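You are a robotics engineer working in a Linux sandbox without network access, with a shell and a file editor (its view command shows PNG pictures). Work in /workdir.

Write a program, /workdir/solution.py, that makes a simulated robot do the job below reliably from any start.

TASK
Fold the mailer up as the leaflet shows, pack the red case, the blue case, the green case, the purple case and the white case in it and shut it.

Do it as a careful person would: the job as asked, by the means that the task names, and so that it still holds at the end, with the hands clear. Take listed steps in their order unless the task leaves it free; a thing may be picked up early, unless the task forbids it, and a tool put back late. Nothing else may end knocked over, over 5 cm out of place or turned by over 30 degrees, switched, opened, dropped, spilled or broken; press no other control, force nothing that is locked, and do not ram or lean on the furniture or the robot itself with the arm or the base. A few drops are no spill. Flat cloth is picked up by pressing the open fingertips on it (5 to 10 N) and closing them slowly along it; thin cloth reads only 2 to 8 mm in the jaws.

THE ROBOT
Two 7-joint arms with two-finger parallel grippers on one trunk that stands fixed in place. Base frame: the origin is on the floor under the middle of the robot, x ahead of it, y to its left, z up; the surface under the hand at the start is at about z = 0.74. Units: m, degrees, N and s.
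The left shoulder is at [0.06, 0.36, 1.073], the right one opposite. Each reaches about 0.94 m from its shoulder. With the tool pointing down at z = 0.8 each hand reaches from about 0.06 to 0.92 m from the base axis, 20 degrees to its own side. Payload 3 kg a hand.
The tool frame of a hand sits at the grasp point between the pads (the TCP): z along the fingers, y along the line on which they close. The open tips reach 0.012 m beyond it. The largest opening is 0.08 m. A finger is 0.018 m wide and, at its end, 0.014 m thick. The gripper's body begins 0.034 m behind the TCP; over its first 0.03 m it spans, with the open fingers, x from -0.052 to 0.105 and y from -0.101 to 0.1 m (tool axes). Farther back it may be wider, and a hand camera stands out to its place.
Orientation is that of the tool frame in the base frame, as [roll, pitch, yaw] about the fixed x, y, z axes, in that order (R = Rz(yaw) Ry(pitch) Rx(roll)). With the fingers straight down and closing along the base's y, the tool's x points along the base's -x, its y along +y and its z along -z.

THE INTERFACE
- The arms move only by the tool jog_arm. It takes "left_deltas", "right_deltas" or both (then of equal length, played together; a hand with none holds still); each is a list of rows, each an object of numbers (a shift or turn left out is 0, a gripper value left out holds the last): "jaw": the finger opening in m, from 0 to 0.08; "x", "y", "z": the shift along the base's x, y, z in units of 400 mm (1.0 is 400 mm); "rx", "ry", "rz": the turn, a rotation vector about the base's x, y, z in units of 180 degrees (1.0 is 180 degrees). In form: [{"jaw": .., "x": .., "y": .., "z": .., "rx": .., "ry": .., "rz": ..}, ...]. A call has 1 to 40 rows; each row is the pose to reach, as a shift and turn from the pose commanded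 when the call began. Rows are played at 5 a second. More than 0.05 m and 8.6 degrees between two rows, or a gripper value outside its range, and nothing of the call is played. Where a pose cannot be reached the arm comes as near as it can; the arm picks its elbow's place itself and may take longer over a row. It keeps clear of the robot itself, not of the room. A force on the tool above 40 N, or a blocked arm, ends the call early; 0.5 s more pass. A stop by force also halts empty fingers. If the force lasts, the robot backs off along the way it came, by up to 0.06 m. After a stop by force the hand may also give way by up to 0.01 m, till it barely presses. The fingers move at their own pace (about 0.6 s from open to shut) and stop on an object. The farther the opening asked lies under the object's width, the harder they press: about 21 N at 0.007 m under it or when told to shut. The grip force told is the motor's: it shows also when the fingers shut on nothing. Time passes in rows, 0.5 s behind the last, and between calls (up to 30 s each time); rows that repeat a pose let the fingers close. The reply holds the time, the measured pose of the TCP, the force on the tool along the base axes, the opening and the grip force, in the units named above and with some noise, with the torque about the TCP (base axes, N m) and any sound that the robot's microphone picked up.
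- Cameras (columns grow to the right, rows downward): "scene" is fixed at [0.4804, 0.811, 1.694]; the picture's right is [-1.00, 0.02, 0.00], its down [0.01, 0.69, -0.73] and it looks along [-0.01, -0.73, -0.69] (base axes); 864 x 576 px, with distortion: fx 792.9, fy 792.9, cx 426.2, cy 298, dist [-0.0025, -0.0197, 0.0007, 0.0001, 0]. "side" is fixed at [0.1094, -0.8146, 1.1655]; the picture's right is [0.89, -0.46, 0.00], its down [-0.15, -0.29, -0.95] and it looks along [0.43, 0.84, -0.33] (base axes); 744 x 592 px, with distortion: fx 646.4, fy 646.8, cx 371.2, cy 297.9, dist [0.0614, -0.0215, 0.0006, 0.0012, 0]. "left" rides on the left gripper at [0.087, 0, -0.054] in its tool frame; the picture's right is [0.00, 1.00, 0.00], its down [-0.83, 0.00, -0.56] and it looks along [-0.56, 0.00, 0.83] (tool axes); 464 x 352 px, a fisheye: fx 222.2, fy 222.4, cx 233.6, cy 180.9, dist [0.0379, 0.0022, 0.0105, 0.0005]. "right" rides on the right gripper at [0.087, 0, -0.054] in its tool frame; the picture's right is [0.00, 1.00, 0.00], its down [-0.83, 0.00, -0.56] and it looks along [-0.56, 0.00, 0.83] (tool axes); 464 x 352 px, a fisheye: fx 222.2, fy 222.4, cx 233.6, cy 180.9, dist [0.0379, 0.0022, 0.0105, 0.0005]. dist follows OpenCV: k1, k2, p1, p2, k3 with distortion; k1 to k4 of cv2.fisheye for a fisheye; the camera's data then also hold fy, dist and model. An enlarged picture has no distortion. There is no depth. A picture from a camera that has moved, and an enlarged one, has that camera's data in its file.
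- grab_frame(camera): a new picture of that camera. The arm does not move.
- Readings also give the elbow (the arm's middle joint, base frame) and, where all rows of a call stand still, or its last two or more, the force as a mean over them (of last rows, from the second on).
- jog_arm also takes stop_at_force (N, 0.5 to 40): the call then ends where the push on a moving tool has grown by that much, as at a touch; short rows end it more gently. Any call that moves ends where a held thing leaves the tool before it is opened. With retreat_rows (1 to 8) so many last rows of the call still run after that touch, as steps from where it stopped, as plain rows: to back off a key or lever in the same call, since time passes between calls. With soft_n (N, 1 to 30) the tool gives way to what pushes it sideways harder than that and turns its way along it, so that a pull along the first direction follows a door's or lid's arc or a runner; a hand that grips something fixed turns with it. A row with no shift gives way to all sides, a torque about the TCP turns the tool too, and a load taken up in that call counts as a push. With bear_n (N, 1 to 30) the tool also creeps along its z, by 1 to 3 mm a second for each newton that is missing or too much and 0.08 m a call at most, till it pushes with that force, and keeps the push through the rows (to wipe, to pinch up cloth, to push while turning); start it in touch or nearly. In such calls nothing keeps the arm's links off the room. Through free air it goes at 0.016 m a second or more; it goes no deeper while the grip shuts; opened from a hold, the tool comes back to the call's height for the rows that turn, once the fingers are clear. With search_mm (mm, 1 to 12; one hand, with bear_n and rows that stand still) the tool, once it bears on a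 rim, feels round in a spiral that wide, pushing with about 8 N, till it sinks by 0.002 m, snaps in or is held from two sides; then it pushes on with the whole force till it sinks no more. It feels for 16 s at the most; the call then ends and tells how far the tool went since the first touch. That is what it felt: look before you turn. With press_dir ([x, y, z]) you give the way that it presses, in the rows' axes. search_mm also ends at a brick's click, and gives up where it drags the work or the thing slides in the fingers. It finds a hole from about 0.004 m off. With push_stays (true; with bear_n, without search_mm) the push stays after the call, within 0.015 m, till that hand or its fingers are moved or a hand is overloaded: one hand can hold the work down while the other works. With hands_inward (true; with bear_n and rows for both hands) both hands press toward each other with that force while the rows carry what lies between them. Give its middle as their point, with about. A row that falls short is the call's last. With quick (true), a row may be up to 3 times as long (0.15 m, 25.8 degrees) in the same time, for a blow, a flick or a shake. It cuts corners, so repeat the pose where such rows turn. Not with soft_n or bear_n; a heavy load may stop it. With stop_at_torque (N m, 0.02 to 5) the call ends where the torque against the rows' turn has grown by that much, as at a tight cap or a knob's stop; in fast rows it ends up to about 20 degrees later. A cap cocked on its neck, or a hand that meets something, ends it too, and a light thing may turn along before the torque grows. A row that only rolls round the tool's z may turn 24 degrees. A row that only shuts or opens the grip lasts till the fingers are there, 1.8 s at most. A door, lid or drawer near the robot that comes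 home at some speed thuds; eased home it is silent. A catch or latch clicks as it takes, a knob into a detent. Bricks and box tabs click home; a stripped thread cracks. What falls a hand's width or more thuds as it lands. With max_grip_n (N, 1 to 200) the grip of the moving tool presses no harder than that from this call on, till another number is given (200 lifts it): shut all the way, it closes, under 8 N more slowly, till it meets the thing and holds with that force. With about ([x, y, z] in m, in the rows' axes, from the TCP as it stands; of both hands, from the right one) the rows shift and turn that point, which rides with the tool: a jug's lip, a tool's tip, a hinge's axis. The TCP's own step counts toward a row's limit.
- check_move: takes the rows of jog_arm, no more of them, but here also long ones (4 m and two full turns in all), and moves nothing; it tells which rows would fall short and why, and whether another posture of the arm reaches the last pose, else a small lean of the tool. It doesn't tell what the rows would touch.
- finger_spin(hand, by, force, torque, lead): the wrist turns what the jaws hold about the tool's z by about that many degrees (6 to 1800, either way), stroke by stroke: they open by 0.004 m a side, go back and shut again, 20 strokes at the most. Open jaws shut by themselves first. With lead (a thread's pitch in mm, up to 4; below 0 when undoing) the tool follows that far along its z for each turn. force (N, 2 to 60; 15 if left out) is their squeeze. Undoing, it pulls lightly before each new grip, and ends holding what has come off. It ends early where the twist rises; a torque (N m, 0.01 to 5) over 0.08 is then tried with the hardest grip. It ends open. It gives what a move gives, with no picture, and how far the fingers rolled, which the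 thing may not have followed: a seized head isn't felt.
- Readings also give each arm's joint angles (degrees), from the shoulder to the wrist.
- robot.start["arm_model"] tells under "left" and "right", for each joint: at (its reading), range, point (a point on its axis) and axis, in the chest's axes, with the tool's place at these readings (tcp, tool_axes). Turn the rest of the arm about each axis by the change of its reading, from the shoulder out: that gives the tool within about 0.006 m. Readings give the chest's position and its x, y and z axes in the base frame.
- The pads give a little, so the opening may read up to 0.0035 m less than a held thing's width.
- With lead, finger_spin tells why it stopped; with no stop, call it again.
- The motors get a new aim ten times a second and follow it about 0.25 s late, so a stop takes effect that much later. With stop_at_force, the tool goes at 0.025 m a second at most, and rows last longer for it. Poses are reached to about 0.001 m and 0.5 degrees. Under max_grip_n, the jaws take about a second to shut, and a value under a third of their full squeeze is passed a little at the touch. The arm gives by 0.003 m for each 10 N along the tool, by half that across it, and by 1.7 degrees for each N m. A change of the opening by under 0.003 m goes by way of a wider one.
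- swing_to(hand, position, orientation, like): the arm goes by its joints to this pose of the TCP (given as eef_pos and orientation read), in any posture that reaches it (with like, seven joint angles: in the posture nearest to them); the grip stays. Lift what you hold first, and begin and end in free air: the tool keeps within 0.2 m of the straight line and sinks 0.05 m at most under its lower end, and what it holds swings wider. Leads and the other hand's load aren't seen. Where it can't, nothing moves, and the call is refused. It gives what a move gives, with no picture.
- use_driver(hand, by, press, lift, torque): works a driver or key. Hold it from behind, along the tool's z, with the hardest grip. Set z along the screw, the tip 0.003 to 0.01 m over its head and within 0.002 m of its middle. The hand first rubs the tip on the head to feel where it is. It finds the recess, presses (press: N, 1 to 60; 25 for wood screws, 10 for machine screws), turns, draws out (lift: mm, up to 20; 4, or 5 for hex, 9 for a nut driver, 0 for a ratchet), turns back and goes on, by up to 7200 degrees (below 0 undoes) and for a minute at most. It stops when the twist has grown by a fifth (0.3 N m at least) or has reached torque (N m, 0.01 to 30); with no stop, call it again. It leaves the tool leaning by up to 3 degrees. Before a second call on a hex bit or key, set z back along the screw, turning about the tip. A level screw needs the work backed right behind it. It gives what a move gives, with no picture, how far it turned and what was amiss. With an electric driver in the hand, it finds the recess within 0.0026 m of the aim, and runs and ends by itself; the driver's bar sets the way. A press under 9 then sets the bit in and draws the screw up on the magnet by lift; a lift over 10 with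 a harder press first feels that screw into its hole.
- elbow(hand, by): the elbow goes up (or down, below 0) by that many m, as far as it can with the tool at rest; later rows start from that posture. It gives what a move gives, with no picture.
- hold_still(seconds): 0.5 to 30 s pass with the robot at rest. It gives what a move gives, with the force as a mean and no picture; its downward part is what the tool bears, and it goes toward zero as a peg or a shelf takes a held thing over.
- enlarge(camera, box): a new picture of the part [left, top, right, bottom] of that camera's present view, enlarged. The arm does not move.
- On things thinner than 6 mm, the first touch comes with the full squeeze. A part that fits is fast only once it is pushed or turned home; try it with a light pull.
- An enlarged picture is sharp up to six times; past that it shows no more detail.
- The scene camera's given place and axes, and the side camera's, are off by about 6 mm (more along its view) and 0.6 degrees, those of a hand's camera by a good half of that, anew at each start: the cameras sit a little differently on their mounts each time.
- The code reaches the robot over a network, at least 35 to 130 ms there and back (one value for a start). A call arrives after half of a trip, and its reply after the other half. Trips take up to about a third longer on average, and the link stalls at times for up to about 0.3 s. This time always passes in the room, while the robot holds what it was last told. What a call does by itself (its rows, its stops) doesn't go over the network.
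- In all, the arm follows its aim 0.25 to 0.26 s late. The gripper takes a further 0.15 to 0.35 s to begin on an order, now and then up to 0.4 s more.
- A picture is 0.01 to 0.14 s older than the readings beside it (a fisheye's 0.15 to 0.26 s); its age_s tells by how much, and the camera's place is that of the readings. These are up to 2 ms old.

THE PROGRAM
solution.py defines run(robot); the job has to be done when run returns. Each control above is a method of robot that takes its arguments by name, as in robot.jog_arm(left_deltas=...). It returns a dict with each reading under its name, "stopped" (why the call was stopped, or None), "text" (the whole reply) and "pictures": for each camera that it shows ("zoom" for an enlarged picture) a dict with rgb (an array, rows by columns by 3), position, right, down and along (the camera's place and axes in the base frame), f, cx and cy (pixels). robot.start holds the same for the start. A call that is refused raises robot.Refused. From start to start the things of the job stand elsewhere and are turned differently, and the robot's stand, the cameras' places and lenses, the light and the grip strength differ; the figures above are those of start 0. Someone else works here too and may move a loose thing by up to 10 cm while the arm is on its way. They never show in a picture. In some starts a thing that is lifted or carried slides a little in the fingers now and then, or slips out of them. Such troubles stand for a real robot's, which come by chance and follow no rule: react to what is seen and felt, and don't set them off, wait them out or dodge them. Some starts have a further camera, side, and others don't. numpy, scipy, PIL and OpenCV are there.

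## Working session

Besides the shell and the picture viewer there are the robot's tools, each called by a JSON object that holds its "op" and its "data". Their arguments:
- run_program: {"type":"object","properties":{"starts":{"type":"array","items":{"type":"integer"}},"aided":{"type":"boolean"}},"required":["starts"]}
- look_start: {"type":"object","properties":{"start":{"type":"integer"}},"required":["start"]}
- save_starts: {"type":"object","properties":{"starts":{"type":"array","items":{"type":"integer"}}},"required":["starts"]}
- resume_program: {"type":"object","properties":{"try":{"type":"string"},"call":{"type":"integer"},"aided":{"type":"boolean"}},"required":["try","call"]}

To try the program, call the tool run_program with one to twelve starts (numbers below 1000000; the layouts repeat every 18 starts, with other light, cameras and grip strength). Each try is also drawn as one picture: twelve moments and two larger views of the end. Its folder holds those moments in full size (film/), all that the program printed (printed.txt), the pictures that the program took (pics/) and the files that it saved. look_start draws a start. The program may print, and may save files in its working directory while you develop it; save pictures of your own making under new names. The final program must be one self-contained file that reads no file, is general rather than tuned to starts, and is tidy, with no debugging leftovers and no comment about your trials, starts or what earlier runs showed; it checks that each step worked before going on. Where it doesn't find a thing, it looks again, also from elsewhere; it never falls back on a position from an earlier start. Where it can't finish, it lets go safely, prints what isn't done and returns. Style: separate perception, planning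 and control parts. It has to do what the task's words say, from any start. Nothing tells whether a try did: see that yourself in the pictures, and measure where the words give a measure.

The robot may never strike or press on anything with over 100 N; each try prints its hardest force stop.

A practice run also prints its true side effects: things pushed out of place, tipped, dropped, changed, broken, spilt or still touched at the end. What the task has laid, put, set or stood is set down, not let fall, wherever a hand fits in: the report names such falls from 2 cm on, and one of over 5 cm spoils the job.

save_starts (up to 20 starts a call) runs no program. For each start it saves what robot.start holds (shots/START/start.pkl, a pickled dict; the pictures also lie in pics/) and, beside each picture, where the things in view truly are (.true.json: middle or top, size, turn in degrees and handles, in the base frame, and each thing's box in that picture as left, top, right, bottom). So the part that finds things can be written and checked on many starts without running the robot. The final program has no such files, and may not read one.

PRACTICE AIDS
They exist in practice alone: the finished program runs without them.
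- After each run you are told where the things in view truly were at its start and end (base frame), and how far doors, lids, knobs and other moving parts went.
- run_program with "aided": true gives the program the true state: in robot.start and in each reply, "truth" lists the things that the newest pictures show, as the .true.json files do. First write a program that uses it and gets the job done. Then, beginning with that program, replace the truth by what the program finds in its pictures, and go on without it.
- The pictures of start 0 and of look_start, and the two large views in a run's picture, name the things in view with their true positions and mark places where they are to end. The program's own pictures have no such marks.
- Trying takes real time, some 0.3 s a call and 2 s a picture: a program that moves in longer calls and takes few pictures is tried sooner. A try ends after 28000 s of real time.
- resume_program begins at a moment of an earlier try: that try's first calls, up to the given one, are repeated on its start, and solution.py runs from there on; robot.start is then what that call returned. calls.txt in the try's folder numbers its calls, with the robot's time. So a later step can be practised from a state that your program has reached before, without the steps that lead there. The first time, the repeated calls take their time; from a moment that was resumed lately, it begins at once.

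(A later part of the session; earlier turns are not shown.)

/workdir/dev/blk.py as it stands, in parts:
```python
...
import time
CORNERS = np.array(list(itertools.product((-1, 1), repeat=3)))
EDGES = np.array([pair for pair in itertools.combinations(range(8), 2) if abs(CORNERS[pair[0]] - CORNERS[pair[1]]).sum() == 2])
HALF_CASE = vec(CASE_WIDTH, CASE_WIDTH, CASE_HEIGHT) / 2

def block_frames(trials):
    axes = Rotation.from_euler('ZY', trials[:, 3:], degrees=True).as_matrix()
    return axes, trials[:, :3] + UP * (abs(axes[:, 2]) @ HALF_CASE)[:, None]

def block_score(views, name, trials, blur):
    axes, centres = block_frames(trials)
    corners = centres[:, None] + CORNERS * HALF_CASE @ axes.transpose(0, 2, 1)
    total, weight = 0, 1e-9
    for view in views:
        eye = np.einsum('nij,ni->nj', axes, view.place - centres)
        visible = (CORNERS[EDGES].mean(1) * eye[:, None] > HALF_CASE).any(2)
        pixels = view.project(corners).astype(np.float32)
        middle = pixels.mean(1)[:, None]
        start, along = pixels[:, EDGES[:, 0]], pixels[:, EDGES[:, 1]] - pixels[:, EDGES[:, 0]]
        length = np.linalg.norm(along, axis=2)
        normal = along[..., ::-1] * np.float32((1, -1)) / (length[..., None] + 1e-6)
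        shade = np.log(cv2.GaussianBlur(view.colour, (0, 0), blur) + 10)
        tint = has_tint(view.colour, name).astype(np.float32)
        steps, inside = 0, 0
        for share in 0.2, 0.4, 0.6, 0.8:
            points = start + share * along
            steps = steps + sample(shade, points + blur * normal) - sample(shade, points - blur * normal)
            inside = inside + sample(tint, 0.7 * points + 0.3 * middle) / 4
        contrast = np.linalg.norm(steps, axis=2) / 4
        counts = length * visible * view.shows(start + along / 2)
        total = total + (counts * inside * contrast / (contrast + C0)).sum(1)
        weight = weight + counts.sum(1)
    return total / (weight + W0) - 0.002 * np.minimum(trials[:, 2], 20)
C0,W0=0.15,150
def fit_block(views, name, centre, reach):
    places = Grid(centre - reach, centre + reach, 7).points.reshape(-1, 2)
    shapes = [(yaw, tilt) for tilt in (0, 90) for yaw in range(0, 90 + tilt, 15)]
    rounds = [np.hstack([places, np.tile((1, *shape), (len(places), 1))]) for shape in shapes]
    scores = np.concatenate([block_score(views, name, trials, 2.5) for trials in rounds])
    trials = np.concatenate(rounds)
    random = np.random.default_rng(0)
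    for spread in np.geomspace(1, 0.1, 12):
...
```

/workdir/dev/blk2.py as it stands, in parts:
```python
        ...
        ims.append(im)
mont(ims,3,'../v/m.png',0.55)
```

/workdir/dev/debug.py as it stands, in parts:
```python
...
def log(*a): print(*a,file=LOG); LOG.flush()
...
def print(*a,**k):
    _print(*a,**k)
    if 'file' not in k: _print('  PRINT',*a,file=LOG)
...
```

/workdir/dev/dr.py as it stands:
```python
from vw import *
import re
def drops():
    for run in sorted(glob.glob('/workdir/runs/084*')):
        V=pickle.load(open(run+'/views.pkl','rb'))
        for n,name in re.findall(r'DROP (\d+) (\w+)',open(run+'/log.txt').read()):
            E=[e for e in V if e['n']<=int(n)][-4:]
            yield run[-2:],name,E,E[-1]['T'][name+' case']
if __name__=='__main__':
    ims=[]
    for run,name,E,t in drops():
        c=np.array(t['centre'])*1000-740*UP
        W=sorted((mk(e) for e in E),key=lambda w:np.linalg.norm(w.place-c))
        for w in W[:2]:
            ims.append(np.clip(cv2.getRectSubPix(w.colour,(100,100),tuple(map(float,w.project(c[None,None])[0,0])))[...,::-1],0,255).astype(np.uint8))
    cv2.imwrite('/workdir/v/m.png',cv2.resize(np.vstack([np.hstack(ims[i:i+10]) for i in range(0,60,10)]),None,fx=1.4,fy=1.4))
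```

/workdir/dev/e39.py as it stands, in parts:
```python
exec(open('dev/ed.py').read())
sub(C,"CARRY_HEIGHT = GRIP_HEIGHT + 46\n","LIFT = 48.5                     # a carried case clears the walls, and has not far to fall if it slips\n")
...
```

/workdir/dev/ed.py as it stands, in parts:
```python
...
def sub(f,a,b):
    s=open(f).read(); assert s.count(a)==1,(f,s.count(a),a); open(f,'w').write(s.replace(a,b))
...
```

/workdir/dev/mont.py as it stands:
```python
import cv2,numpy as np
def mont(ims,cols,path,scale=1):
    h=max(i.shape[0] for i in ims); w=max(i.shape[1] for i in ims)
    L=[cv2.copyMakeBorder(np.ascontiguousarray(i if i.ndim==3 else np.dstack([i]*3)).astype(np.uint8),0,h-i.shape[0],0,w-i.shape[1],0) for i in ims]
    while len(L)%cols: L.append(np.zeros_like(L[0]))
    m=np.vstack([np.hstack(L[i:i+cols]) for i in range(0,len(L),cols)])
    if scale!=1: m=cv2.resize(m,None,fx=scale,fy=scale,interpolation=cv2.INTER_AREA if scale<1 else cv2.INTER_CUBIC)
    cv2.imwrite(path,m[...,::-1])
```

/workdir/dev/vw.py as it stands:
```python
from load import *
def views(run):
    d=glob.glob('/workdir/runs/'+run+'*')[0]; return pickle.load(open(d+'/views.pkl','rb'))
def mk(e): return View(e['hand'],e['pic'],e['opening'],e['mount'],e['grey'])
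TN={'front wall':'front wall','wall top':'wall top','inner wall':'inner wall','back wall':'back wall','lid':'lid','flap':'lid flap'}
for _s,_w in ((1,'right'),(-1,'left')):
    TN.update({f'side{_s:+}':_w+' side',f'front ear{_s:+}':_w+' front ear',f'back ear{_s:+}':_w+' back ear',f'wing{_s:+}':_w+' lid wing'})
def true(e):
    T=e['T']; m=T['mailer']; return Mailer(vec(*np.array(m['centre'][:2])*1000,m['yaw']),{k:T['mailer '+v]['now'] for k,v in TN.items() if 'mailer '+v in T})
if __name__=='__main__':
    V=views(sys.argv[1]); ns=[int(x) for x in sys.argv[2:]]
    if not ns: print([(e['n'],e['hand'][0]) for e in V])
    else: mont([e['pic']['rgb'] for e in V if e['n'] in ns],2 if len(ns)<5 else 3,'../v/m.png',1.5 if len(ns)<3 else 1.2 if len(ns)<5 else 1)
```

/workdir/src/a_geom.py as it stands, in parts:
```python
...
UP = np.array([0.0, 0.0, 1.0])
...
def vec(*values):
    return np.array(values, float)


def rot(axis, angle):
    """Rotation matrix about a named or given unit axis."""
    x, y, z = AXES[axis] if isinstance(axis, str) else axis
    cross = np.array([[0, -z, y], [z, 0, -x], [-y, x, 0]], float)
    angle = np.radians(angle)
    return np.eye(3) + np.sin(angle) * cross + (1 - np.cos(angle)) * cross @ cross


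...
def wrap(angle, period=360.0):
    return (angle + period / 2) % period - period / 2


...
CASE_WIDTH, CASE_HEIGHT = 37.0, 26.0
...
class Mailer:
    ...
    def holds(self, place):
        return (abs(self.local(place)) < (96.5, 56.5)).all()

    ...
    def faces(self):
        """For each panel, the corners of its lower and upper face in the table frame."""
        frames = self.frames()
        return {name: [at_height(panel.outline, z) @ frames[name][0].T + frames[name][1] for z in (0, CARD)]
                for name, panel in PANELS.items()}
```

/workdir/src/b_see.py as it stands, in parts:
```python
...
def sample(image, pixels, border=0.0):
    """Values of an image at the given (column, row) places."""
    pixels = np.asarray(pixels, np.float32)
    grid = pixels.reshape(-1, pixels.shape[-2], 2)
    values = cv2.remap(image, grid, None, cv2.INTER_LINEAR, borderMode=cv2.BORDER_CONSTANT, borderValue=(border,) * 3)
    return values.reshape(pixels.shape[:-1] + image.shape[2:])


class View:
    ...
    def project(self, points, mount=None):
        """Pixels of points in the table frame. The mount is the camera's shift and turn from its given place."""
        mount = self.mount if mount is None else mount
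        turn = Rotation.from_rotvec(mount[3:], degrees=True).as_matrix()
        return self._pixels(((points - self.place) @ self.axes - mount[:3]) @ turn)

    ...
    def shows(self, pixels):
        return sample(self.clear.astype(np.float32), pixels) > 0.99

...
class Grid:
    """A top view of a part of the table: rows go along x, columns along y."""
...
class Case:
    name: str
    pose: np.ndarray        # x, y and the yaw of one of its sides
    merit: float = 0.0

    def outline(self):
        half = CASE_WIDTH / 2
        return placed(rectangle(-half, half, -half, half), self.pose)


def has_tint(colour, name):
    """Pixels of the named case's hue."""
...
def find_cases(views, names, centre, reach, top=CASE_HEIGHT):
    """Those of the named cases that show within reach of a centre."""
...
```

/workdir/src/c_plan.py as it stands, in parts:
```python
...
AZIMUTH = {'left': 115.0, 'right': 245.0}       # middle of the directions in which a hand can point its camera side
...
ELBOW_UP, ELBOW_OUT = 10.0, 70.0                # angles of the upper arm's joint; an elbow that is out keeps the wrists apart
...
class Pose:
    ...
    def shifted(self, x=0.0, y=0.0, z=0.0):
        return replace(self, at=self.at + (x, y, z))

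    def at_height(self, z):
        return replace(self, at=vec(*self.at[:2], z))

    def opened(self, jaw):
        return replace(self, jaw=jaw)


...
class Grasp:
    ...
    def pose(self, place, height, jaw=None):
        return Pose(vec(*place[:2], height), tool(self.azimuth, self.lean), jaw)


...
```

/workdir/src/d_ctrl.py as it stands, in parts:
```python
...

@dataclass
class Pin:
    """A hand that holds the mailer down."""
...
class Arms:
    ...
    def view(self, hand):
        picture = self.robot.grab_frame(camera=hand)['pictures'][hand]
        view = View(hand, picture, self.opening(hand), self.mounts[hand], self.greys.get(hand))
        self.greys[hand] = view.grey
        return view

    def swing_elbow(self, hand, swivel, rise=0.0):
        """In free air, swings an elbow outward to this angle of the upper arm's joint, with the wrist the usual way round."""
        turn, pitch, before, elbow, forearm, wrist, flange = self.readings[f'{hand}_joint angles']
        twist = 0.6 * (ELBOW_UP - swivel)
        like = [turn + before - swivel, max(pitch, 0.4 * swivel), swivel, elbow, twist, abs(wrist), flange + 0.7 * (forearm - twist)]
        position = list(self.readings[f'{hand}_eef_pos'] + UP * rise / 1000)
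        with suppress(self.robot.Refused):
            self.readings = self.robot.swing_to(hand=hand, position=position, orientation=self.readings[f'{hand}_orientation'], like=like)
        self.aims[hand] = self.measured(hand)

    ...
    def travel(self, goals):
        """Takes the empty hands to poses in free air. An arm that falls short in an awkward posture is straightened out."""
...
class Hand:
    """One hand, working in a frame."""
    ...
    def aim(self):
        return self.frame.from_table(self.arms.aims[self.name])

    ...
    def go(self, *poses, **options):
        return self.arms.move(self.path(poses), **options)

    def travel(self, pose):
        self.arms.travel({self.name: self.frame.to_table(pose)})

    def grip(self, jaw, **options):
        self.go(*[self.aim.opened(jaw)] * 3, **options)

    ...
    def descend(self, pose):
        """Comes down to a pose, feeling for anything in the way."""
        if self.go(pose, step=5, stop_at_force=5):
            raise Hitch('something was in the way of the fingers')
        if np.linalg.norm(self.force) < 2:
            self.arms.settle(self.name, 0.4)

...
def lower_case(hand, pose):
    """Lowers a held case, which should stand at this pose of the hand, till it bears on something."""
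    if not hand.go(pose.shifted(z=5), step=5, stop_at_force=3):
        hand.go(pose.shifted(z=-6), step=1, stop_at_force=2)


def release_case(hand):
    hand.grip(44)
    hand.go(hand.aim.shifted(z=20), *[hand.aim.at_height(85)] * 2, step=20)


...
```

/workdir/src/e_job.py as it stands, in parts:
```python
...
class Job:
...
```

{"op": "run_program", "data": {"starts": [4], "aided": true}}

```text
start 4: the program ran to its end; ended at 118 s after 70 calls; force stops 0; side effects: none; picture: runs/087_start4/film.png
truly, at the start (base frame, m): mailer middle [0.547, 0.011, 0.741], turned -76.0 degrees; red case middle [0.559, 0.287, 0.753], turned -109.0 degrees; mailer inside top [0.549, 0.012, 0.743], turned -76.0 degrees; blue case middle [0.748, 0.236, 0.753], turned 63.0 degrees; green case middle [0.633, 0.238, 0.753], turned -141.0 degrees; purple case middle [0.435, -0.18, 0.753], turned -25.0 degrees; white case middle [0.752, -0.123, 0.753], turned 8.0 degrees; mailer right back ear middle [0.647, -0.083, 0.741], turned to 0.0 degrees (shut 90.0, open 0.0); mailer right side middle [0.575, -0.101, 0.741], turned to 0.0 degrees (shut 90.0, open 0.0); mailer right lid wing middle [0.716, -0.056, 0.741], turned to 0.0 degrees (shut 90.0, open 0.0); wooden cloth tray middle [0.564, -0.32, 0.76], turned -90.0 degrees; mailer right front ear middle [0.501, -0.118, 0.741], turned to 0.0 degrees (shut 90.0, open 0.0); mailer back wall middle [0.621, 0.029, 0.741], turned to -0.0 degrees (shut 90.0, open 0.0); mailer lid middle [0.689, 0.045, 0.741], turned to -0.0 degrees (shut 90.0, open 0.0); casting flask middle [0.734, 0.48, 0.816], turned 90.0 degrees; mailer lid flap middle [0.752, 0.061, 0.741], turned to 0.0 degrees (shut 90.0, open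 0.0)
truly, at the end (base frame, m): mailer middle [0.547, 0.011, 0.741], turned -76.0 degrees; red case middle [0.442, 0.269, 0.753], turned -180.0 degrees; mailer inside top [0.549, 0.012, 0.743], turned -76.0 degrees; blue case middle [0.748, 0.236, 0.753], turned 63.0 degrees; green case middle [0.633, 0.238, 0.753], turned -141.0 degrees; purple case middle [0.431, -0.172, 0.753], turned -89.0 degrees; white case middle [0.752, -0.123, 0.753], turned 8.0 degrees; mailer right front ear middle [0.501, -0.118, 0.741], turned to 0.0 degrees (shut 90.0, open 0.0); mailer inner wall middle [0.432, -0.017, 0.741], turned to -0.0 degrees (shut 90.0, open 0.0); mailer wall top middle [0.453, -0.012, 0.741], turned to -0.0 degrees (shut 90.0, open 0.0); mailer left side middle [0.52, 0.123, 0.741], turned to 0.0 degrees (shut 90.0, open 0.0); mailer left front ear middle [0.447, 0.105, 0.741], turned to 0.0 degrees (shut 90.0, open 0.0); mailer right side middle [0.575, -0.101, 0.741], turned to 0.0 degrees (shut 90.0, open 0.0); mailer front wall middle [0.474, -0.007, 0.741], turned to -0.0 degrees (shut 90.0, open 0.0); mailer left back ear middle [0.593, 0.14, 0.741], turned to 0.0 degrees (shut 90.0, open 0.0); wooden cloth tray middle [0.564, -0.32, 0.76], turned -90.0 degrees
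truly, parts that move: mailer right back ear turns from 90 (shut) to 0 (open) degrees: 0 at the start, 0 to 0 on the way, 0 at the end; mailer right side turns from 90 (shut) to 0 (open) degrees: 0 at the start, 0 to 0 on the way, 0 at the end; mailer right lid wing turns from 90 (shut) to 0 (open) degrees: 0 at the start, 0 to 0 on the way, 0 at the end; mailer right front ear turns from 90 (shut) to 0 (open) degrees: 0 at the start, 0 to 0 on the way, 0 at the end; mailer back wall turns from 90 (shut) to 0 (open) degrees: -0 at the start, -0 to -0 on the way, -0 at the end; mailer lid turns from 90 (shut) to 0 (open) degrees: -0 at the start, -0 to -0 on the way, -0 at the end; mailer lid flap turns from 90 (shut) to 0 (open) degrees: 0 at the start, 0 to 0 on the way, 0 at the end; mailer left back ear turns from 90 (shut) to 0 (open) degrees: 0 at the start, 0 to 0 on the way, 0 at the end
```

```bash
cd /workdir && grep -E "ROLL|^X|far|CRASH|Error|OOR|other hand" runs/087*/log.txt | cut -c1-200; ./lg 087 1 | sed -n 10,26p
```

```text
24 49s _exp |l 448,269.3,37.3 F0,-0,-0 j52.3/0 |  left hand OOR: row 3 (row 3: joint 3 at its end (1 is at the shoulder); short by 0.001 m and 4.0 degrees)
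X a pose was out of reach
  ROLL red 180 tilt 0 at [ 8.  1. 13.] yaw -180.0 [-160.  -20.  164.  155.  -49.   -6.   55.]
27 51s _cross<travel |l 448,270.9,40.8 F-0,0,-0 j52.3/0 |  left hand OOR: row 1 (row 1: joint 3 at its end (1 is at the shoulder); short by 0.029 m and 0.0 degrees)
X a pose was out of reach
  ROLL red 180 tilt 0 at [ 8.  1. 13.] yaw -180.0 [-161.  -19.  165.  156.  -48.   -5.   54.]
30 53s _cross<travel |l 447,270.6,45.9 F-0,-0,0 j52.3/0 |  left hand OOR: row 1 (row 1: joint 3 at its end (1 is at the shoulder); short by 0.027 m and 0.0 degrees)
X a pose was out of reach
  ROLL red 180 tilt 0 at [ 8.  1. 13.] yaw -180.0 [-159.  -17.  164.  157.  -41.   -5.   48.]
33 56s _cross<travel |l 446,271.1,52.5 F-1,-1,-0 j52.3/0 |  left hand OOR: row 1 (row 1: joint 3 at its end (1 is at the shoulder); short by 0.026 m and 0.0 degrees)
X a pose was out of reach
  ROLL red 180 tilt 0 at [ 8.  1. 13.] yaw -180.0 [-156.  -15.  165.  159.  -26.   -5.   36.]
  ROLL purple 180 tilt 0 at [-0.  2. 13.] yaw -90.0 [-35.  22.  54. 148. -44.  25.  58.]
60 106s _exp |r 438,-173.3,37.9 F-0,1,-0 j52.6/0 |  right hand OOR: row 3 (row 3: joint 3 at its end (1 is at the shoulder); short by 0.001 m and 5.0 degrees)
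X a pose was out of reach
  ROLL purple 180 tilt 0 at [ 9.  2. 13.] yaw -89.0 [-143.  -21.  163.  152.  -47.   -3.   68.]
64 111s _exp |r 428,-170.3,67.4 F0,-1,0 j52.6/0 |  right hand OOR: row 4 (row 4: joint 3, 7 at its end (1 is at the shoulder); short by 0.006 m and 1.0 degrees)
X a pose was out of reach
  ROLL purple 180 tilt 0 at [ 9.  2. 13.] yaw -89.0 [-145.  -16.  163.  147. -100.    2.  120.]
68 116s _exp |r 428,-171.0,67.8 F0,0,-0 j52.6/0 |  right hand OOR: row 4 (row 4: joint 3, 7 at its end (1 is at the shoulder); short by 0.006 m and 0.0 degrees)
X a pose was out of reach
  ROLL purple 180 tilt 0 at [ 9.  2. 13.] yaw -89.0 [-145.  -15.  164.  147.  -99.    3.  118.]
70 118s _cross<travel |l -278,-38.5,53.3 F0,-0,0 j52.3/0 |  left hand OOR: row 1 (row 1: joint 3 at its end (1 is at the shoulder); short by 0.038 m and 0.0 degrees)
X a pose was out of reach
18 37s grip<release_case |l 451,269.9,22.3 F0,0,0 j44.4/0 r[1 0 9] t0 | 
19 39s release_case<move_case |l 450,269.7,85.6 F0,1,1 j44.4/0 r[ 0  0 73] t0 | 
22 46s _exp |l 448,269.3,21.6 F0,0,-0 j52.3/0 | 
23 48s grip<_exp |l 447,269.3,21.7 F0,-0,-0 j36.6/37 | 
24 49s _exp |l 448,269.3,37.3 F0,-0,-0 j52.3/0 |  left hand OOR: row 3 (row 3: joint 3 at its end (1 is at the shoulder); short by 0.001 m and 4.0 degrees)
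X a pose was out of reach
25 50s grip<_exp |l 448,269.5,37.3 F-0,-0,-0 j52.3/0 | 
  ROLL red 180 tilt 0 at [ 8.  1. 13.] yaw -180.0 [-160.  -20.  164.  155.  -49.   -6.   55.]
X a pose was out of reach
28 52s grip<_exp |l 448,270.7,40.8 F0,0,0 j52.3/0 | 
  ROLL red 180 tilt 0 at [ 8.  1. 13.] yaw -180.0 [-161.  -19.  165.  156.  -48.   -5.   54.]
X a pose was out of reach
31 54s grip<_exp |l 447,270.5,45.9 F0,-0,-0 j52.3/0 | 
  ROLL red 180 tilt 0 at [ 8.  1. 13.] yaw -180.0 [-159.  -17.  164.  157.  -41.   -5.   48.]
X a pose was out of reach
34 57s grip<_exp |l 446,271.3,52.3 F-0,0,-0 j52.3/0 | 
  ROLL red 180 tilt 0 at [ 8.  1. 13.] yaw -180.0 [-156.  -15.  165.  159.  -26.   -5.   36.]
```

```bash
cd /workdir && cat > dev/x_roll.py <<'EOF'

def _exp(self):
    def cen(name):
        t=SPY.T[name+' case']; return np.array(t['centre'])*1000-740*UP,t
    for name,hand_name,plan in [('red','left',[(vec(430,280),90),(vec(430,280),10),(vec(520,340),45),(vec(430,300),135),(vec(560,360),90)]),('purple','right',[(vec(410,-200),0),(vec(420,-200),315)]),('blue','left',[(vec(760,270),20),(vec(760,270),90),(vec(760,270),180)])]:
      for spot,az in plan:
        l1,l2=20,-45
        hand=Hand(self.arms,hand_name); c,t=cen(name)
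        try:
            a0=t['yaw']+90*round(wrap(az-t['yaw'])/90) if spot is plan[0][0] else last
            a0=a0 if abs(wrap(a0-AZIMUTH[hand_name]))<130 else a0+180
            g=Grasp(hand_name,a0,0); hand.travel(g.pose(c,80,52)); hand.descend(g.pose(c,c[2]+9)); hand.grip(0,max_grip_n=200)
            goal=Grasp(hand_name,az,0).pose(spot,c[2]+9); hand.go(hand.aim.shifted(z=40),goal.shifted(z=40)); lower_case(hand,goal); release_case(hand); last=az
        except Hitch as e: log('X',e); hand.grip(50); continue
        self.arms.view(hand_name); c,t=cen(name)
        try:
            start=Grasp(hand_name,az,l1).pose(c,c[2]+9); start=replace(start,at=c-start.axes[:,2]*9)
            hand.travel(start.at_height(80).opened(52))
            hand.go(start.shifted(z=22),start,step=5,stop_at_force=5); hand.grip(0,max_grip_n=200)
            goal=Grasp(hand_name,az,l2).pose(spot,0); goal=replace(goal,at=vec(*spot,22)-goal.axes[:,2]*9)
            hand.go(start.shifted(z=15),goal.shifted(z=15),goal.shifted(z=15),step=15,carrying=True)
            lower_case(hand,goal); J=np.round(self.arms.readings[hand_name+'_joint angles']); hand.grip(50)
            hand.go(hand.aim.at_height(85),step=15)
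            hand.travel(Grasp(hand_name,az,0).pose(spot,80,52)); self.arms.view(hand_name)
        except Hitch as e:
            log('X',e); hand.grip(50); J=np.round(self.arms.readings[hand_name+'_joint angles'])
            self.arms.swing_elbow(hand_name,ELBOW_UP,150)
        c2,t=cen(name)
        log('  ROLL',name,spot,az,'tilt',t['tilt'],'at',rot('z',-az)@(c2-vec(*spot,0)),'yaw',t['yaw'],J)
Job.stages=lambda self:[('survey',self.survey),('exp',lambda:_exp(self))]
EOF
./mk dev 1 dev/x_roll.py
```

```text
(no output)
```

{"op": "run_program", "data": {"starts": [4], "aided": true}}

```text
start 4: the program ran to its end; ended at 358 s after 182 calls; force stops 1, the hardest at 40 N; side effects: none; picture: runs/088_start4/film.png
truly, at the start (base frame, m): mailer middle [0.547, 0.011, 0.741], turned -76.0 degrees; red case middle [0.559, 0.287, 0.753], turned -109.0 degrees; mailer inside top [0.549, 0.012, 0.743], turned -76.0 degrees; blue case middle [0.748, 0.236, 0.753], turned 63.0 degrees; green case middle [0.633, 0.238, 0.753], turned -141.0 degrees; purple case middle [0.435, -0.18, 0.753], turned -25.0 degrees; white case middle [0.752, -0.123, 0.753], turned 8.0 degrees; mailer right back ear middle [0.647, -0.083, 0.741], turned to 0.0 degrees (shut 90.0, open 0.0); mailer right side middle [0.575, -0.101, 0.741], turned to 0.0 degrees (shut 90.0, open 0.0); mailer right lid wing middle [0.716, -0.056, 0.741], turned to 0.0 degrees (shut 90.0, open 0.0); wooden cloth tray middle [0.564, -0.32, 0.76], turned -90.0 degrees; mailer right front ear middle [0.501, -0.118, 0.741], turned to 0.0 degrees (shut 90.0, open 0.0); mailer back wall middle [0.621, 0.029, 0.741], turned to -0.0 degrees (shut 90.0, open 0.0); mailer lid middle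 [0.689, 0.045, 0.741], turned to -0.0 degrees (shut 90.0, open 0.0); casting flask middle [0.734, 0.48, 0.816], turned 90.0 degrees; mailer lid flap middle [0.752, 0.061, 0.741], turned to 0.0 degrees (shut 90.0, open 0.0)
truly, at the end (base frame, m): mailer middle [0.547, 0.011, 0.741], turned -76.0 degrees; red case middle [0.562, 0.354, 0.758], turned 92.0 degrees; mailer inside top [0.549, 0.012, 0.743], turned -76.0 degrees; blue case middle [0.736, 0.27, 0.753], turned 1.0 degrees; green case middle [0.633, 0.238, 0.753], turned -141.0 degrees; purple case middle [0.419, -0.2, 0.758], turned 51.0 degrees; white case middle [0.752, -0.123, 0.753], turned 8.0 degrees; mailer right front ear middle [0.501, -0.118, 0.741], turned to 0.0 degrees (shut 90.0, open 0.0); mailer inner wall middle [0.432, -0.017, 0.741], turned to -0.0 degrees (shut 90.0, open 0.0); mailer right side middle [0.575, -0.101, 0.741], turned to 0.0 degrees (shut 90.0, open 0.0); wooden cloth tray middle [0.565, -0.327, 0.76], turned -88.0 degrees; mailer wall top middle [0.453, -0.012, 0.741], turned to -0.0 degrees (shut 90.0, open 0.0); mailer front wall middle [0.474, -0.007, 0.741], turned to -0.0 degrees (shut 90.0, open 0.0); casting flask middle [0.734, 0.48, 0.816], turned 90.0 degrees; mailer left lid wing middle [0.666, 0.148, 0.741], turned to 0.0 degrees (shut 90.0, open 0.0); mailer right back ear middle [0.647, -0.083, 0.741], turned to 0.0 degrees (shut 90.0, open 0.0)
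truly, parts that move: mailer right back ear turns from 90 (shut) to 0 (open) degrees: 0 at the start, 0 to 0 on the way, 0 at the end; mailer right side turns from 90 (shut) to 0 (open) degrees: 0 at the start, 0 to 0 on the way, 0 at the end; mailer right lid wing turns from 90 (shut) to 0 (open) degrees: 0 at the start, 0 to 0 on the way, 0 at the end; mailer right front ear turns from 90 (shut) to 0 (open) degrees: 0 at the start, 0 to 0 on the way, 0 at the end; mailer back wall turns from 90 (shut) to 0 (open) degrees: -0 at the start, -0 to -0 on the way, -0 at the end; mailer lid turns from 90 (shut) to 0 (open) degrees: -0 at the start, -0 to -0 on the way, -0 at the end; mailer lid flap turns from 90 (shut) to 0 (open) degrees: 0 at the start, 0 to 0 on the way, 0 at the end; mailer left back ear turns from 90 (shut) to 0 (open) degrees: 0 at the start, 0 to 0 on the way, 0 at the end
```

```bash
cd /workdir && grep -E "ROLL|^X|far|CRASH|Error|OOR|other hand" runs/088*/log.txt | cut -c1-200; ./lg 088 1 | sed -n 8,18p
```

```text
  ROLL red [430. 280.] 90 tilt 90 at [-15.  -0.  18.] yaw -90.0 [ 89.  44. -53. 144.  -1.  36. -52.]
46 88s _cross<travel |l 428,280.2,171.3 F1,-0,0 j50.4/0 |  left hand OOR: row 9 (row 9: joint 5, 6 at its end (1 is at the shoulder); short by 0.002 m and 8.0 degrees)
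  ROLL red [430. 280.] 10 tilt 180 at [ 5.3  1.1 13. ] yaw 10.0 [ 130.  -33. -126.  160. -150.   56.  -31.]
  ROLL red [520. 340.] 45 tilt 90 at [-14.1   1.4  18. ] yaw 70.0 [  68.   52.  -35.  145.   59.  -21. -147.]
  ROLL red [430. 300.] 135 tilt 0 at [-2.8  2.8 13. ] yaw -47.0 [ 84.  63. -61. 128.  36.  71. -54.]
  ROLL red [560. 360.] 90 tilt 90 at [-6. -2. 18.] yaw 92.0 [ 83.  76. -62. 126.  40.  41. -93.]
X stopped in row 4 (right hand): the force on the tool passed its limit at 40 N (the readings are from after the stop); the commanded pose is now the measured one
  ROLL purple [ 420. -200.] 315 tilt 90 at [-0.7 -0.7 18. ] yaw 51.0 [ 75.  25. -36. 148. -78.  31. -19.]
  ROLL blue [760. 270.] 20 tilt 90 at [-13.   -0.6  18. ] yaw -160.0 [  41.   61.  -24.  100.   62.  -16. -191.]
  ROLL blue [760. 270.] 90 tilt 180 at [-15.  -3.  13.] yaw -91.0 [ 56.  87. -67.  70.  30.  68. -82.]
180 354s _exp |l 763,268.7,40.6 F0,-2,1 j35.9/37 |  left hand OOR: row 8 (row 8: the arm is stretched; short by 0.001 m and 6.0 degrees)
X a pose was out of reach
  ROLL blue [760. 270.] 180 tilt 180 at [24.  0. 13.] yaw 1.0 [ 18.  85. -47.  27.  48. 101.  -2.]
16 30s grip<release_case |l 431,280.3,21.5 F0,0,0 j44.2/0 | 
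17 32s release_case<_exp |l 430,280.9,84.9 F-0,1,0 j44.2/0 | 
20 38s _exp |l 431,285.5,21.2 F0,-0,1 j52.3/0 | 
21 39s grip<_exp |l 431,285.5,21.5 F-0,-0,0 j36.5/37 | 
22 42s _exp |l 431,273.4,44.8 F-0,0,1 j36.5/37 | 
23 43s lower_case<_exp |l 431,273.5,32.5 F0,0,-1 j36.5/37 | 
24 45s lower_case<_exp |l 430,274.3,29.6 F0,-1,0 j36.5/37 |  touch
25 46s grip<_exp |l 430,274.3,29.6 F0,0,-0 j50.6/0 | 
26 48s _exp |l 431,273.8,85.9 F0,0,-1 j50.6/0 | 
  ROLL red [430. 280.] 90 tilt 90 at [-15.  -0.  18.] yaw -90.0 [ 89.  44. -53. 144.  -1.  36. -52.]
30 57s descend<_exp |l 431,265.0,27.0 F-0,0,1 j50.6/0 | 
```

```bash
cd /workdir/dev && cat load.py | head -30; timeout 500 python3 blk.py
```

```text
import glob,pickle,sys,os
sys.path.insert(0,'/workdir/dev')
from mont import mont
exec(''.join(open(f).read() for f in sorted(glob.glob('/workdir/src/[a-e]_*.py'))))
np.set_printoptions(precision=2,suppress=True,linewidth=200)
def overlay(v,m,match=None,z=2):
    im=cv2.resize(v.picture['rgb'],None,fx=z,fy=z,interpolation=cv2.INTER_CUBIC)
    cs,_=cv2.findContours(cv2.resize(v.clear.astype(np.uint8),None,fx=z,fy=z,interpolation=0),cv2.RETR_LIST,1); cv2.drawContours(im,cs,-1,(0,0,255),1)
    if m is not None:
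        cs,_=cv2.findContours(v.silhouette(m,z),cv2.RETR_LIST,1); cv2.drawContours(im,cs,-1,(255,0,0),1)
    if match is not None:
        for e in match[2]: cv2.circle(im,tuple(np.round((e+.5)*z-.5).astype(int).tolist()),1,(0,255,0),-1)
    return im
64 purple 90 err [-1.  0.  1.] bottom 0 tilt 90 yawerr -3 score 0.45  6.7s
64 white 90 err [-94.  96.  10.] bottom 10 tilt -20 yawerr -30 score 0.36  9.5s
64 blue 90 err [-1. -1.  0.] bottom 3 tilt 89 yawerr 22 score 0.46  6.2s
64 green 90 err [-0.  0.  1.] bottom 0 tilt -89 yawerr 4 score 0.43  5.7s
64 red 5 err [ 0. -2. -2.] bottom 35 tilt 8 yawerr 0 score 0.52  5.7s
65 white 90 err [-131. -130.    4.] bottom 0 tilt -69 yawerr 40 score 0.37  9.0s
65 blue 180 err [-0. -1.  0.] bottom 0 tilt -1 yawerr -2 score 0.54  5.7s
65 red 90 err [ 1. -1.  1.] bottom 0 tilt -88 yawerr -2 score 0.49  5.8s
65 green 90 err [ 1. -2.  2.] bottom 3 tilt -83 yawerr 5 score 0.40  5.3s
65 purple 90 err [-0.  0.  9.] bottom 8 tilt 66 yawerr 12 score 0.32  5.6s
66 purple 90 err [-1. -1.  2.] bottom 4 tilt 86 yawerr 25 score 0.38  6.2s
66 white 90 err [-0.  0.  1.] bottom 0 tilt 88 yawerr 27 score 0.43  9.5s
66 green 90 err [ 0. -1.  2.] bottom 0 tilt -86 yawerr -3 score 0.54  5.6s
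66 red 90 err [1. 0. 1.] bottom 0 tilt -89 yawerr -4 score 0.50  5.8s
66 blue 2 err [-1.  1.  1.] bottom 38 tilt 3 yawerr -1 score 0.51  5.5s
68 white 180 err [-1.  1.  1.] bottom 0 tilt -4 yawerr 1 score 0.50  9.1s
68 green 180 err [1. 2. 0.] bottom 0 tilt -0 yawerr 2 score 0.56  6.3s
68 blue 90 err [ 1. -1.  2.] bottom 2 tilt -79 yawerr 2 score 0.36  6.4s
68 red 3 err [-0.  0. -2.] bottom 35 tilt 4 yawerr -0 score 0.54  6.3s
68 purple 90 err [-1. -0.  1.] bottom 0 tilt -88 yawerr -4 score 0.46  6.0s
69 white 0 err [-3. -0.  0.] bottom 0 tilt -0 yawerr 3 score 0.43  9.3s
69 green 90 err [ 0. -1.  1.] bottom 0 tilt -90 yawerr -3 score 0.43  6.4s
69 blue 3 err [-0. -0. -2.] bottom 36 tilt 2 yawerr 1 score 0.52  6.0s
69 purple 90 err [-0. -0.  1.] bottom 2 tilt 87 yawerr -6 score 0.42  5.7s
69 red 3 err [-0. -1. -3.] bottom 34 tilt 5 yawerr -1 score 0.54  6.2s
71 purple 90 err [4. 3. 7.] bottom 5 tilt 51 yawerr -24 score 0.31  6.0s
71 white 90 err [-68.  86.   2.] bottom 6 tilt -16 yawerr -41 score 0.37  9.0s
71 red 90 err [0. 1. 1.] bottom 0 tilt -89 yawerr -15 score 0.49  5.5s
71 blue 2 err [-1. -2. -2.] bottom 33 tilt 10 yawerr -5 score 0.52  5.4s
71 green 90 err [0. 1. 1.] bottom 0 tilt 88 yawerr 10 score 0.41  5.5s
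```

```bash
cd /workdir/dev && cat > blk3.py <<'EOF'
from dr import *
rows=[]
for run,name,E,t in drops():
    if name!='white': continue
    c=np.array(t['centre'])*1000-740*UP; r=[]
    W=sorted((mk(e) for e in E),key=lambda w:np.linalg.norm(w.place-c))
    for w in W[:2]:
        p=tuple(map(float,w.project(c[None,None])[0,0]))
        col=cv2.GaussianBlur(w.colour,(0,0),1.0); red,green,blue=np.moveaxis(col+4,-1,0)
        warm=((red>1.035*blue)&has_tint(col,'white')).astype(np.float32)*255
        r+=[cv2.getRectSubPix(w.colour,(130,130),p)[...,::-1],np.repeat(cv2.getRectSubPix(np.clip(128+800*(red-blue)/green,0,255),(130,130),p)[...,None],3,2),np.repeat(cv2.getRectSubPix(warm,(130,130),p)[...,None],3,2)]
    rows.append(np.hstack(r))
cv2.imwrite('../v/m.png',cv2.resize(np.clip(np.vstack(rows),0,255).astype(np.uint8),None,fx=1.3,fy=1.3))
EOF
python3 blk3.py
```

```text
(no output)
```

View /workdir/v/m.png

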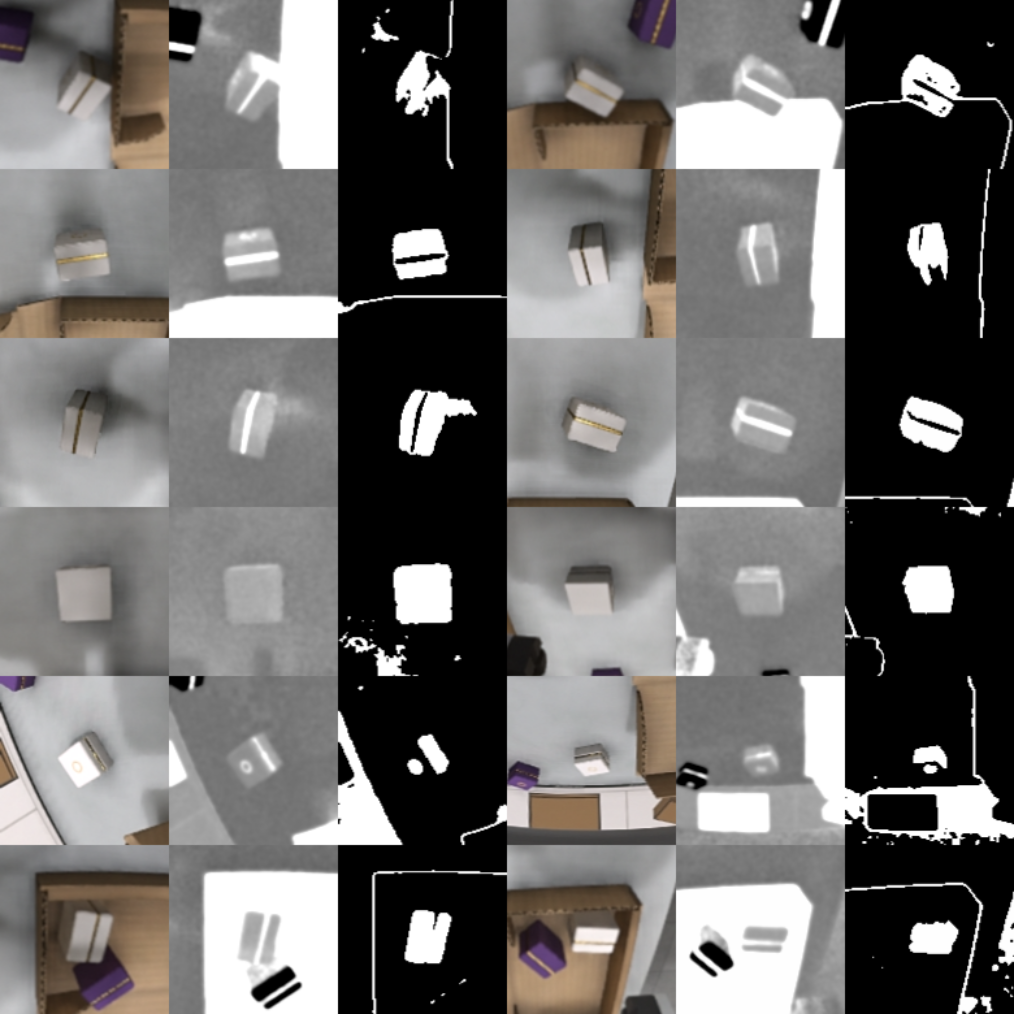

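```bash
cd /workdir && cat dev/ed.py; cp -r src dev/src_v1; cat > dev/e40.py <<'EOF'
exec(open('dev/ed.py').read())
sub(B,'''    merit: float = 0.0

    def outline''','''    merit: float = 0.0      # of the sighting
    tumbled: bool = False   # it may lie any way up
    height: float = CASE_HEIGHT / 2         # of its middle
    tilt: float = 0.0       # about the level axis that lies across the yaw

    def outline''')
sub(B,'''@dataclass
class Table:''','''CORNERS = np.array(list(itertools.product((-1, 1), repeat=3)))
EDGES = np.array([pair for pair in itertools.combinations(range(8), 2) if (CORNERS[pair[0]] != CORNERS[pair[1]]).sum() == 1])
HALF_CASE = vec(CASE_WIDTH, CASE_WIDTH, CASE_HEIGHT) / 2


def block_frames(trials):
    """Axes and middles of cases given as rows of x, y, height of the lowest edge, yaw and tilt."""
    axes = Rotation.from_euler('ZY', trials[:, 3:], degrees=True).as_matrix()
    return axes, trials[:, :3] + UP * (abs(axes[:, 2]) @ HALF_CASE)[:, None]


def block_colour(view, name):
    """Pixels of a case's colour, on any of its faces. The white one is a little warmer than the table."""
    colour = cv2.GaussianBlur(view.colour, (0, 0), 0.8)
    warm = (colour[..., 0] > 1.03 * colour[..., 2]) | (view.rgb.max(2) > 250) | (name != 'white')
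    return cv2.morphologyEx((has_tint(colour, name) & warm).astype(np.float32), cv2.MORPH_CLOSE, np.ones((5, 5)))


def block_scores(views, colours, trials, blur):
    """For each trial, how clearly its visible edges show in the pictures, with the case's colour inside them."""
    axes, middles = block_frames(trials)
    corners = middles[:, None] + CORNERS * HALF_CASE @ axes.transpose(0, 2, 1)
    total, weight = 0, 150
    for view, colour in zip(views, colours):
        eye = np.einsum('nij,ni->nj', axes, view.place - middles)
        visible = (CORNERS[EDGES].mean(1) * eye[:, None] > HALF_CASE).any(2)
        pixels = view.project(corners).astype(np.float32)
        start, along = pixels[:, EDGES[:, 0]], pixels[:, EDGES[:, 1]] - pixels[:, EDGES[:, 0]]
        length = np.linalg.norm(along, axis=2)
        across = blur * along[..., ::-1] * np.float32((1, -1)) / (length[..., None] + 1e-6)
        shade = np.log(cv2.GaussianBlur(view.colour, (0, 0), blur) + 10)
        points = start + np.float32((0.2, 0.4, 0.6, 0.8))[:, None, None, None] * along
        contrast = np.linalg.norm((sample(shade, points + across) - sample(shade, points - across)).mean(0), axis=2)
        inside = sample(colour, 0.7 * points + 0.3 * pixels.mean(1, keepdims=True)).mean(0)
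        counts = length * visible * view.shows(start + along / 2)
        total = total + (counts * inside * contrast / (contrast + 0.15)).sum(1)
        weight = weight + counts.sum(1)
    return total / weight - 0.002 * np.minimum(trials[:, 2], 20)


def fit_block(views, name, centre, reach):
    """A case that lies any way up within reach of a centre, by its shape and colour alone; None if nothing resembles it."""
    colours = [block_colour(view, name) for view in views]
    places = Grid(centre - reach, centre + reach, 7).points.reshape(-1, 2)
    shapes = [(bottom, yaw, tilt) for bottom, tilt in ((1, 0), (1, 90), (33, 0)) for yaw in range(0, 90 + tilt, 15)]
    batches = [np.hstack([places, np.tile(shape, (len(places), 1))]) for shape in shapes]
    trials, scores = np.concatenate(batches), np.concatenate([block_scores(views, colours, batch, 2.5) for batch in batches])
    random = np.random.default_rng(0)
    for spread in np.geomspace(1, 0.1, 12):
        trials = random.choice(trials[np.argsort(-scores)[:int(300 * spread ** 2) + 5]], 3000)
        trials += random.normal(0, spread * vec(5, 5, 12, 10, 25), trials.shape) * (random.random(trials.shape) < 0.6)
        trials[:, 2] = np.clip(trials[:, 2], 0, 42)
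        scores = block_scores(views, colours, trials, 0.9 + 1.5 * spread)
    best = trials[[scores.argmax()]]
    x, y, height = block_frames(best)[1][0]
    return Case(name, vec(x, y, best[0, 3]), scores.max(), True, height, wrap(best[0, 4], 180)) if scores.max() > 0.22 else None


@dataclass
class Table:''')
EOF
python3 dev/e40.py; cd dev; cat > blk4.py <<'EOF'
from dr import *
import time
for run,name,E,t in list(drops())[int(sys.argv[1])::2]:
    c=np.array(t['centre'])*1000-740*UP; W=[mk(e) for e in E]; t0=time.time()
    b=fit_block(W,name,c[:2]+(40,-30),130); t1=time.time()-t0
    o=f"{run} {name} {t['tilt']} z{c[2]:.0f} in={true(E[-1]).holds(c)} "+(f'err {(vec(*b.pose[:2],b.height)-c).round()} tilt {b.tilt:.0f} m {b.merit:.2f}' if b else 'None')+f' {t1:.1f}s'
    w=min(W,key=lambda w:np.linalg.norm(w.place-c)); b=fit_block([w],name,c[:2]+(4,-3),25)
    o+=' | one: '+(f'err {(vec(*b.pose[:2],b.height)-c).round()} tilt {b.tilt:.0f} m {b.merit:.2f}' if b else 'None')
    r=find_cases(W,[name],c[:2],110).get(name); o+=' | ring '+(f'{(r.pose[:2]-c[:2]).round()} {r.merit:.2f}' if r else '-')
    if name=='white':
        f=[fit_block(W,name,c[:2]+d,50) for d in ((-110,0),(110,0),(0,110),(0,-110))]; o+=' | false '+str([round(x.merit,2) for x in f if x])
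    print(o,flush=True)
EOF
(python3 blk4.py 0 > o0.txt &  python3 blk4.py 1 > o1.txt; wait); sort o0.txt o1.txt
```

```text
B,C,D,J,A='src/b_see.py','src/c_plan.py','src/d_ctrl.py','src/e_job.py','src/a_geom.py'
def sub(f,a,b):
    s=open(f).read(); assert s.count(a)==1,(f,s.count(a),a); open(f,'w').write(s.replace(a,b))
def between(f,a,b,new):
    """replace from a up to (not including) b"""
    s=open(f).read(); assert s.count(a)==1,(f,s.count(a),a); i=s.index(a); j=s.index(b,i+1) if b else len(s); open(f,'w').write(s[:i]+new+s[j:])
64 blue 90 z21 in=True err [-1.  0.  0.] tilt 88 m 0.50 5.9s | one: err [-1. -1. -1.] tilt 84 m 0.44 | ring -
64 green 90 z18 in=False err [-1.  0.  1.] tilt -89 m 0.44 5.9s | one: err [0. 0. 3.] tilt 78 m 0.34 | ring -
64 purple 90 z18 in=False err [-1. -0.  1.] tilt -90 m 0.45 6.0s | one: err [-1. -1.  0.] tilt 19 m 0.47 | ring -
64 red 5 z52 in=False err [-0. -1. -1.] tilt 7 m 0.55 5.9s | one: err [ 2. -2. -3.] tilt 7 m 0.45 | ring [ -8. -28.] 0.88
64 white 90 z18 in=False err [-1. -2.  1.] tilt -88 m 0.35 6.2s | one: err [-1. -2.  1.] tilt 90 m 0.34 | ring - | false [np.float64(0.3), np.float64(0.31)]
65 blue 180 z13 in=False err [-0. -1.  0.] tilt -0 m 0.54 5.5s | one: err [-4. -1.  5.] tilt 18 m 0.50 | ring -
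65 green 90 z21 in=True err [ 0. -5.  2.] tilt -67 m 0.43 5.9s | one: err [ 0. -5.  1.] tilt -67 m 0.33 | ring [ -4. -18.] 0.70
65 purple 90 z21 in=True err [ 1.  1. -1.] tilt 83 m 0.34 5.9s | one: err [4. 4. 1.] tilt 67 m 0.33 | ring -
65 red 90 z18 in=False err [ 0. -1.  1.] tilt -88 m 0.51 5.7s | one: err [ 0. -3.  2.] tilt 82 m 0.37 | ring -
65 white 90 z18 in=False err [ 2. -3.  1.] tilt -86 m 0.37 6.0s | one: err [1. 4. 3.] tilt 73 m 0.32 | ring - | false [np.float64(0.28), np.float64(0.35)]
66 blue 2 z51 in=False err [ 0.  0. -1.] tilt 1 m 0.54 5.4s | one: err [-3.  2.  9.] tilt -36 m 0.48 | ring [-14. -24.] 0.88
66 green 90 z18 in=False err [ 1. -0.  1.] tilt -88 m 0.57 5.5s | one: err [ 2. -1.  1.] tilt -85 m 0.44 | ring -
66 purple 90 z21 in=True err [-2.  1.  0.] tilt 78 m 0.42 5.9s | one: err [-1. -1. -1.] tilt 86 m 0.43 | ring -
66 red 90 z18 in=False err [0. 0. 1.] tilt -90 m 0.55 6.1s | one: err [1. 0. 1.] tilt -87 m 0.49 | ring -
66 white 90 z18 in=False err [-0. -1.  1.] tilt 90 m 0.46 6.2s | one: err [1. 8. 1.] tilt -87 m 0.33 | ring - | false [np.float64(0.32), np.float64(0.26), np.float64(0.32)]
68 blue 90 z21 in=True err [ 1. -1.  2.] tilt -79 m 0.38 6.6s | one: err [ 0. -3.  1.] tilt -66 m 0.31 | ring -
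68 green 180 z13 in=False err [1. 1. 0.] tilt 1 m 0.56 6.0s | one: err [2. 2. 2.] tilt -6 m 0.48 | ring -
68 purple 90 z18 in=False err [-3.  0.  1.] tilt 89 m 0.47 6.1s | one: err [-2.  0.  1.] tilt -88 m 0.45 | ring -
68 red 3 z52 in=True err [-0.  0. -2.] tilt 3 m 0.58 5.6s | one: err [-1.  1.  0.] tilt -7 m 0.44 | ring [ -8. -28.] 0.93
68 white 180 z13 in=False err [-1.  1.  0.] tilt -1 m 0.52 6.4s | one: err [-1.  1.  2.] tilt -5 m 0.45 | ring - | false [np.float64(0.22), np.float64(0.33)]
69 blue 3 z51 in=False err [-0.  0. -1.] tilt -0 m 0.57 6.1s | one: err [ 2.  0. -6.] tilt -1 m 0.46 | ring [-15. -30.] 0.91
69 green 90 z18 in=False err [ 0. -1.  1.] tilt -90 m 0.43 5.9s | one: err [-0. -1.  1.] tilt -89 m 0.46 | ring [-7.  7.] 0.70
69 purple 90 z21 in=True err [-0.  0.  1.] tilt 86 m 0.46 3.4s | one: err [ 0.  1. -2.] tilt 87 m 0.43 | ring -
69 red 3 z52 in=True err [-0. -0. -2.] tilt 4 m 0.57 6.3s | one: err [4. 0. 3.] tilt 7 m 0.47 | ring [-12.  77.] 0.93
69 white 0 z13 in=False err [-2. -0.  0.] tilt -0 m 0.42 5.6s | one: err [-3. -0.  1.] tilt -2 m 0.36 | ring [-1.  0.] 0.86 | false [np.float64(0.39), np.float64(0.26), np.float64(0.28)]
71 blue 2 z51 in=False err [-0. -2. -2.] tilt 10 m 0.54 5.8s | one: err [ 2. -0. -5.] tilt -3 m 0.50 | ring [-17. -26.] 0.93
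71 green 90 z18 in=False err [ 1. -1.  1.] tilt -89 m 0.44 5.5s | one: err [ 1. -2.  1.] tilt -86 m 0.37 | ring -
71 purple 90 z21 in=True err [3. 4. 6.] tilt 49 m 0.33 5.4s | one: err [6. 6. 1.] tilt 47 m 0.34 | ring -
71 red 90 z18 in=False err [1. 1. 1.] tilt -89 m 0.51 5.0s | one: err [-0.  1.  1.] tilt -87 m 0.47 | ring -
71 white 90 z21 in=True err [-2.  3.  9.] tilt 60 m 0.40 6.8s | one: err [2. 4. 1.] tilt 69 m 0.39 | ring - | false [np.float64(0.31)]
```

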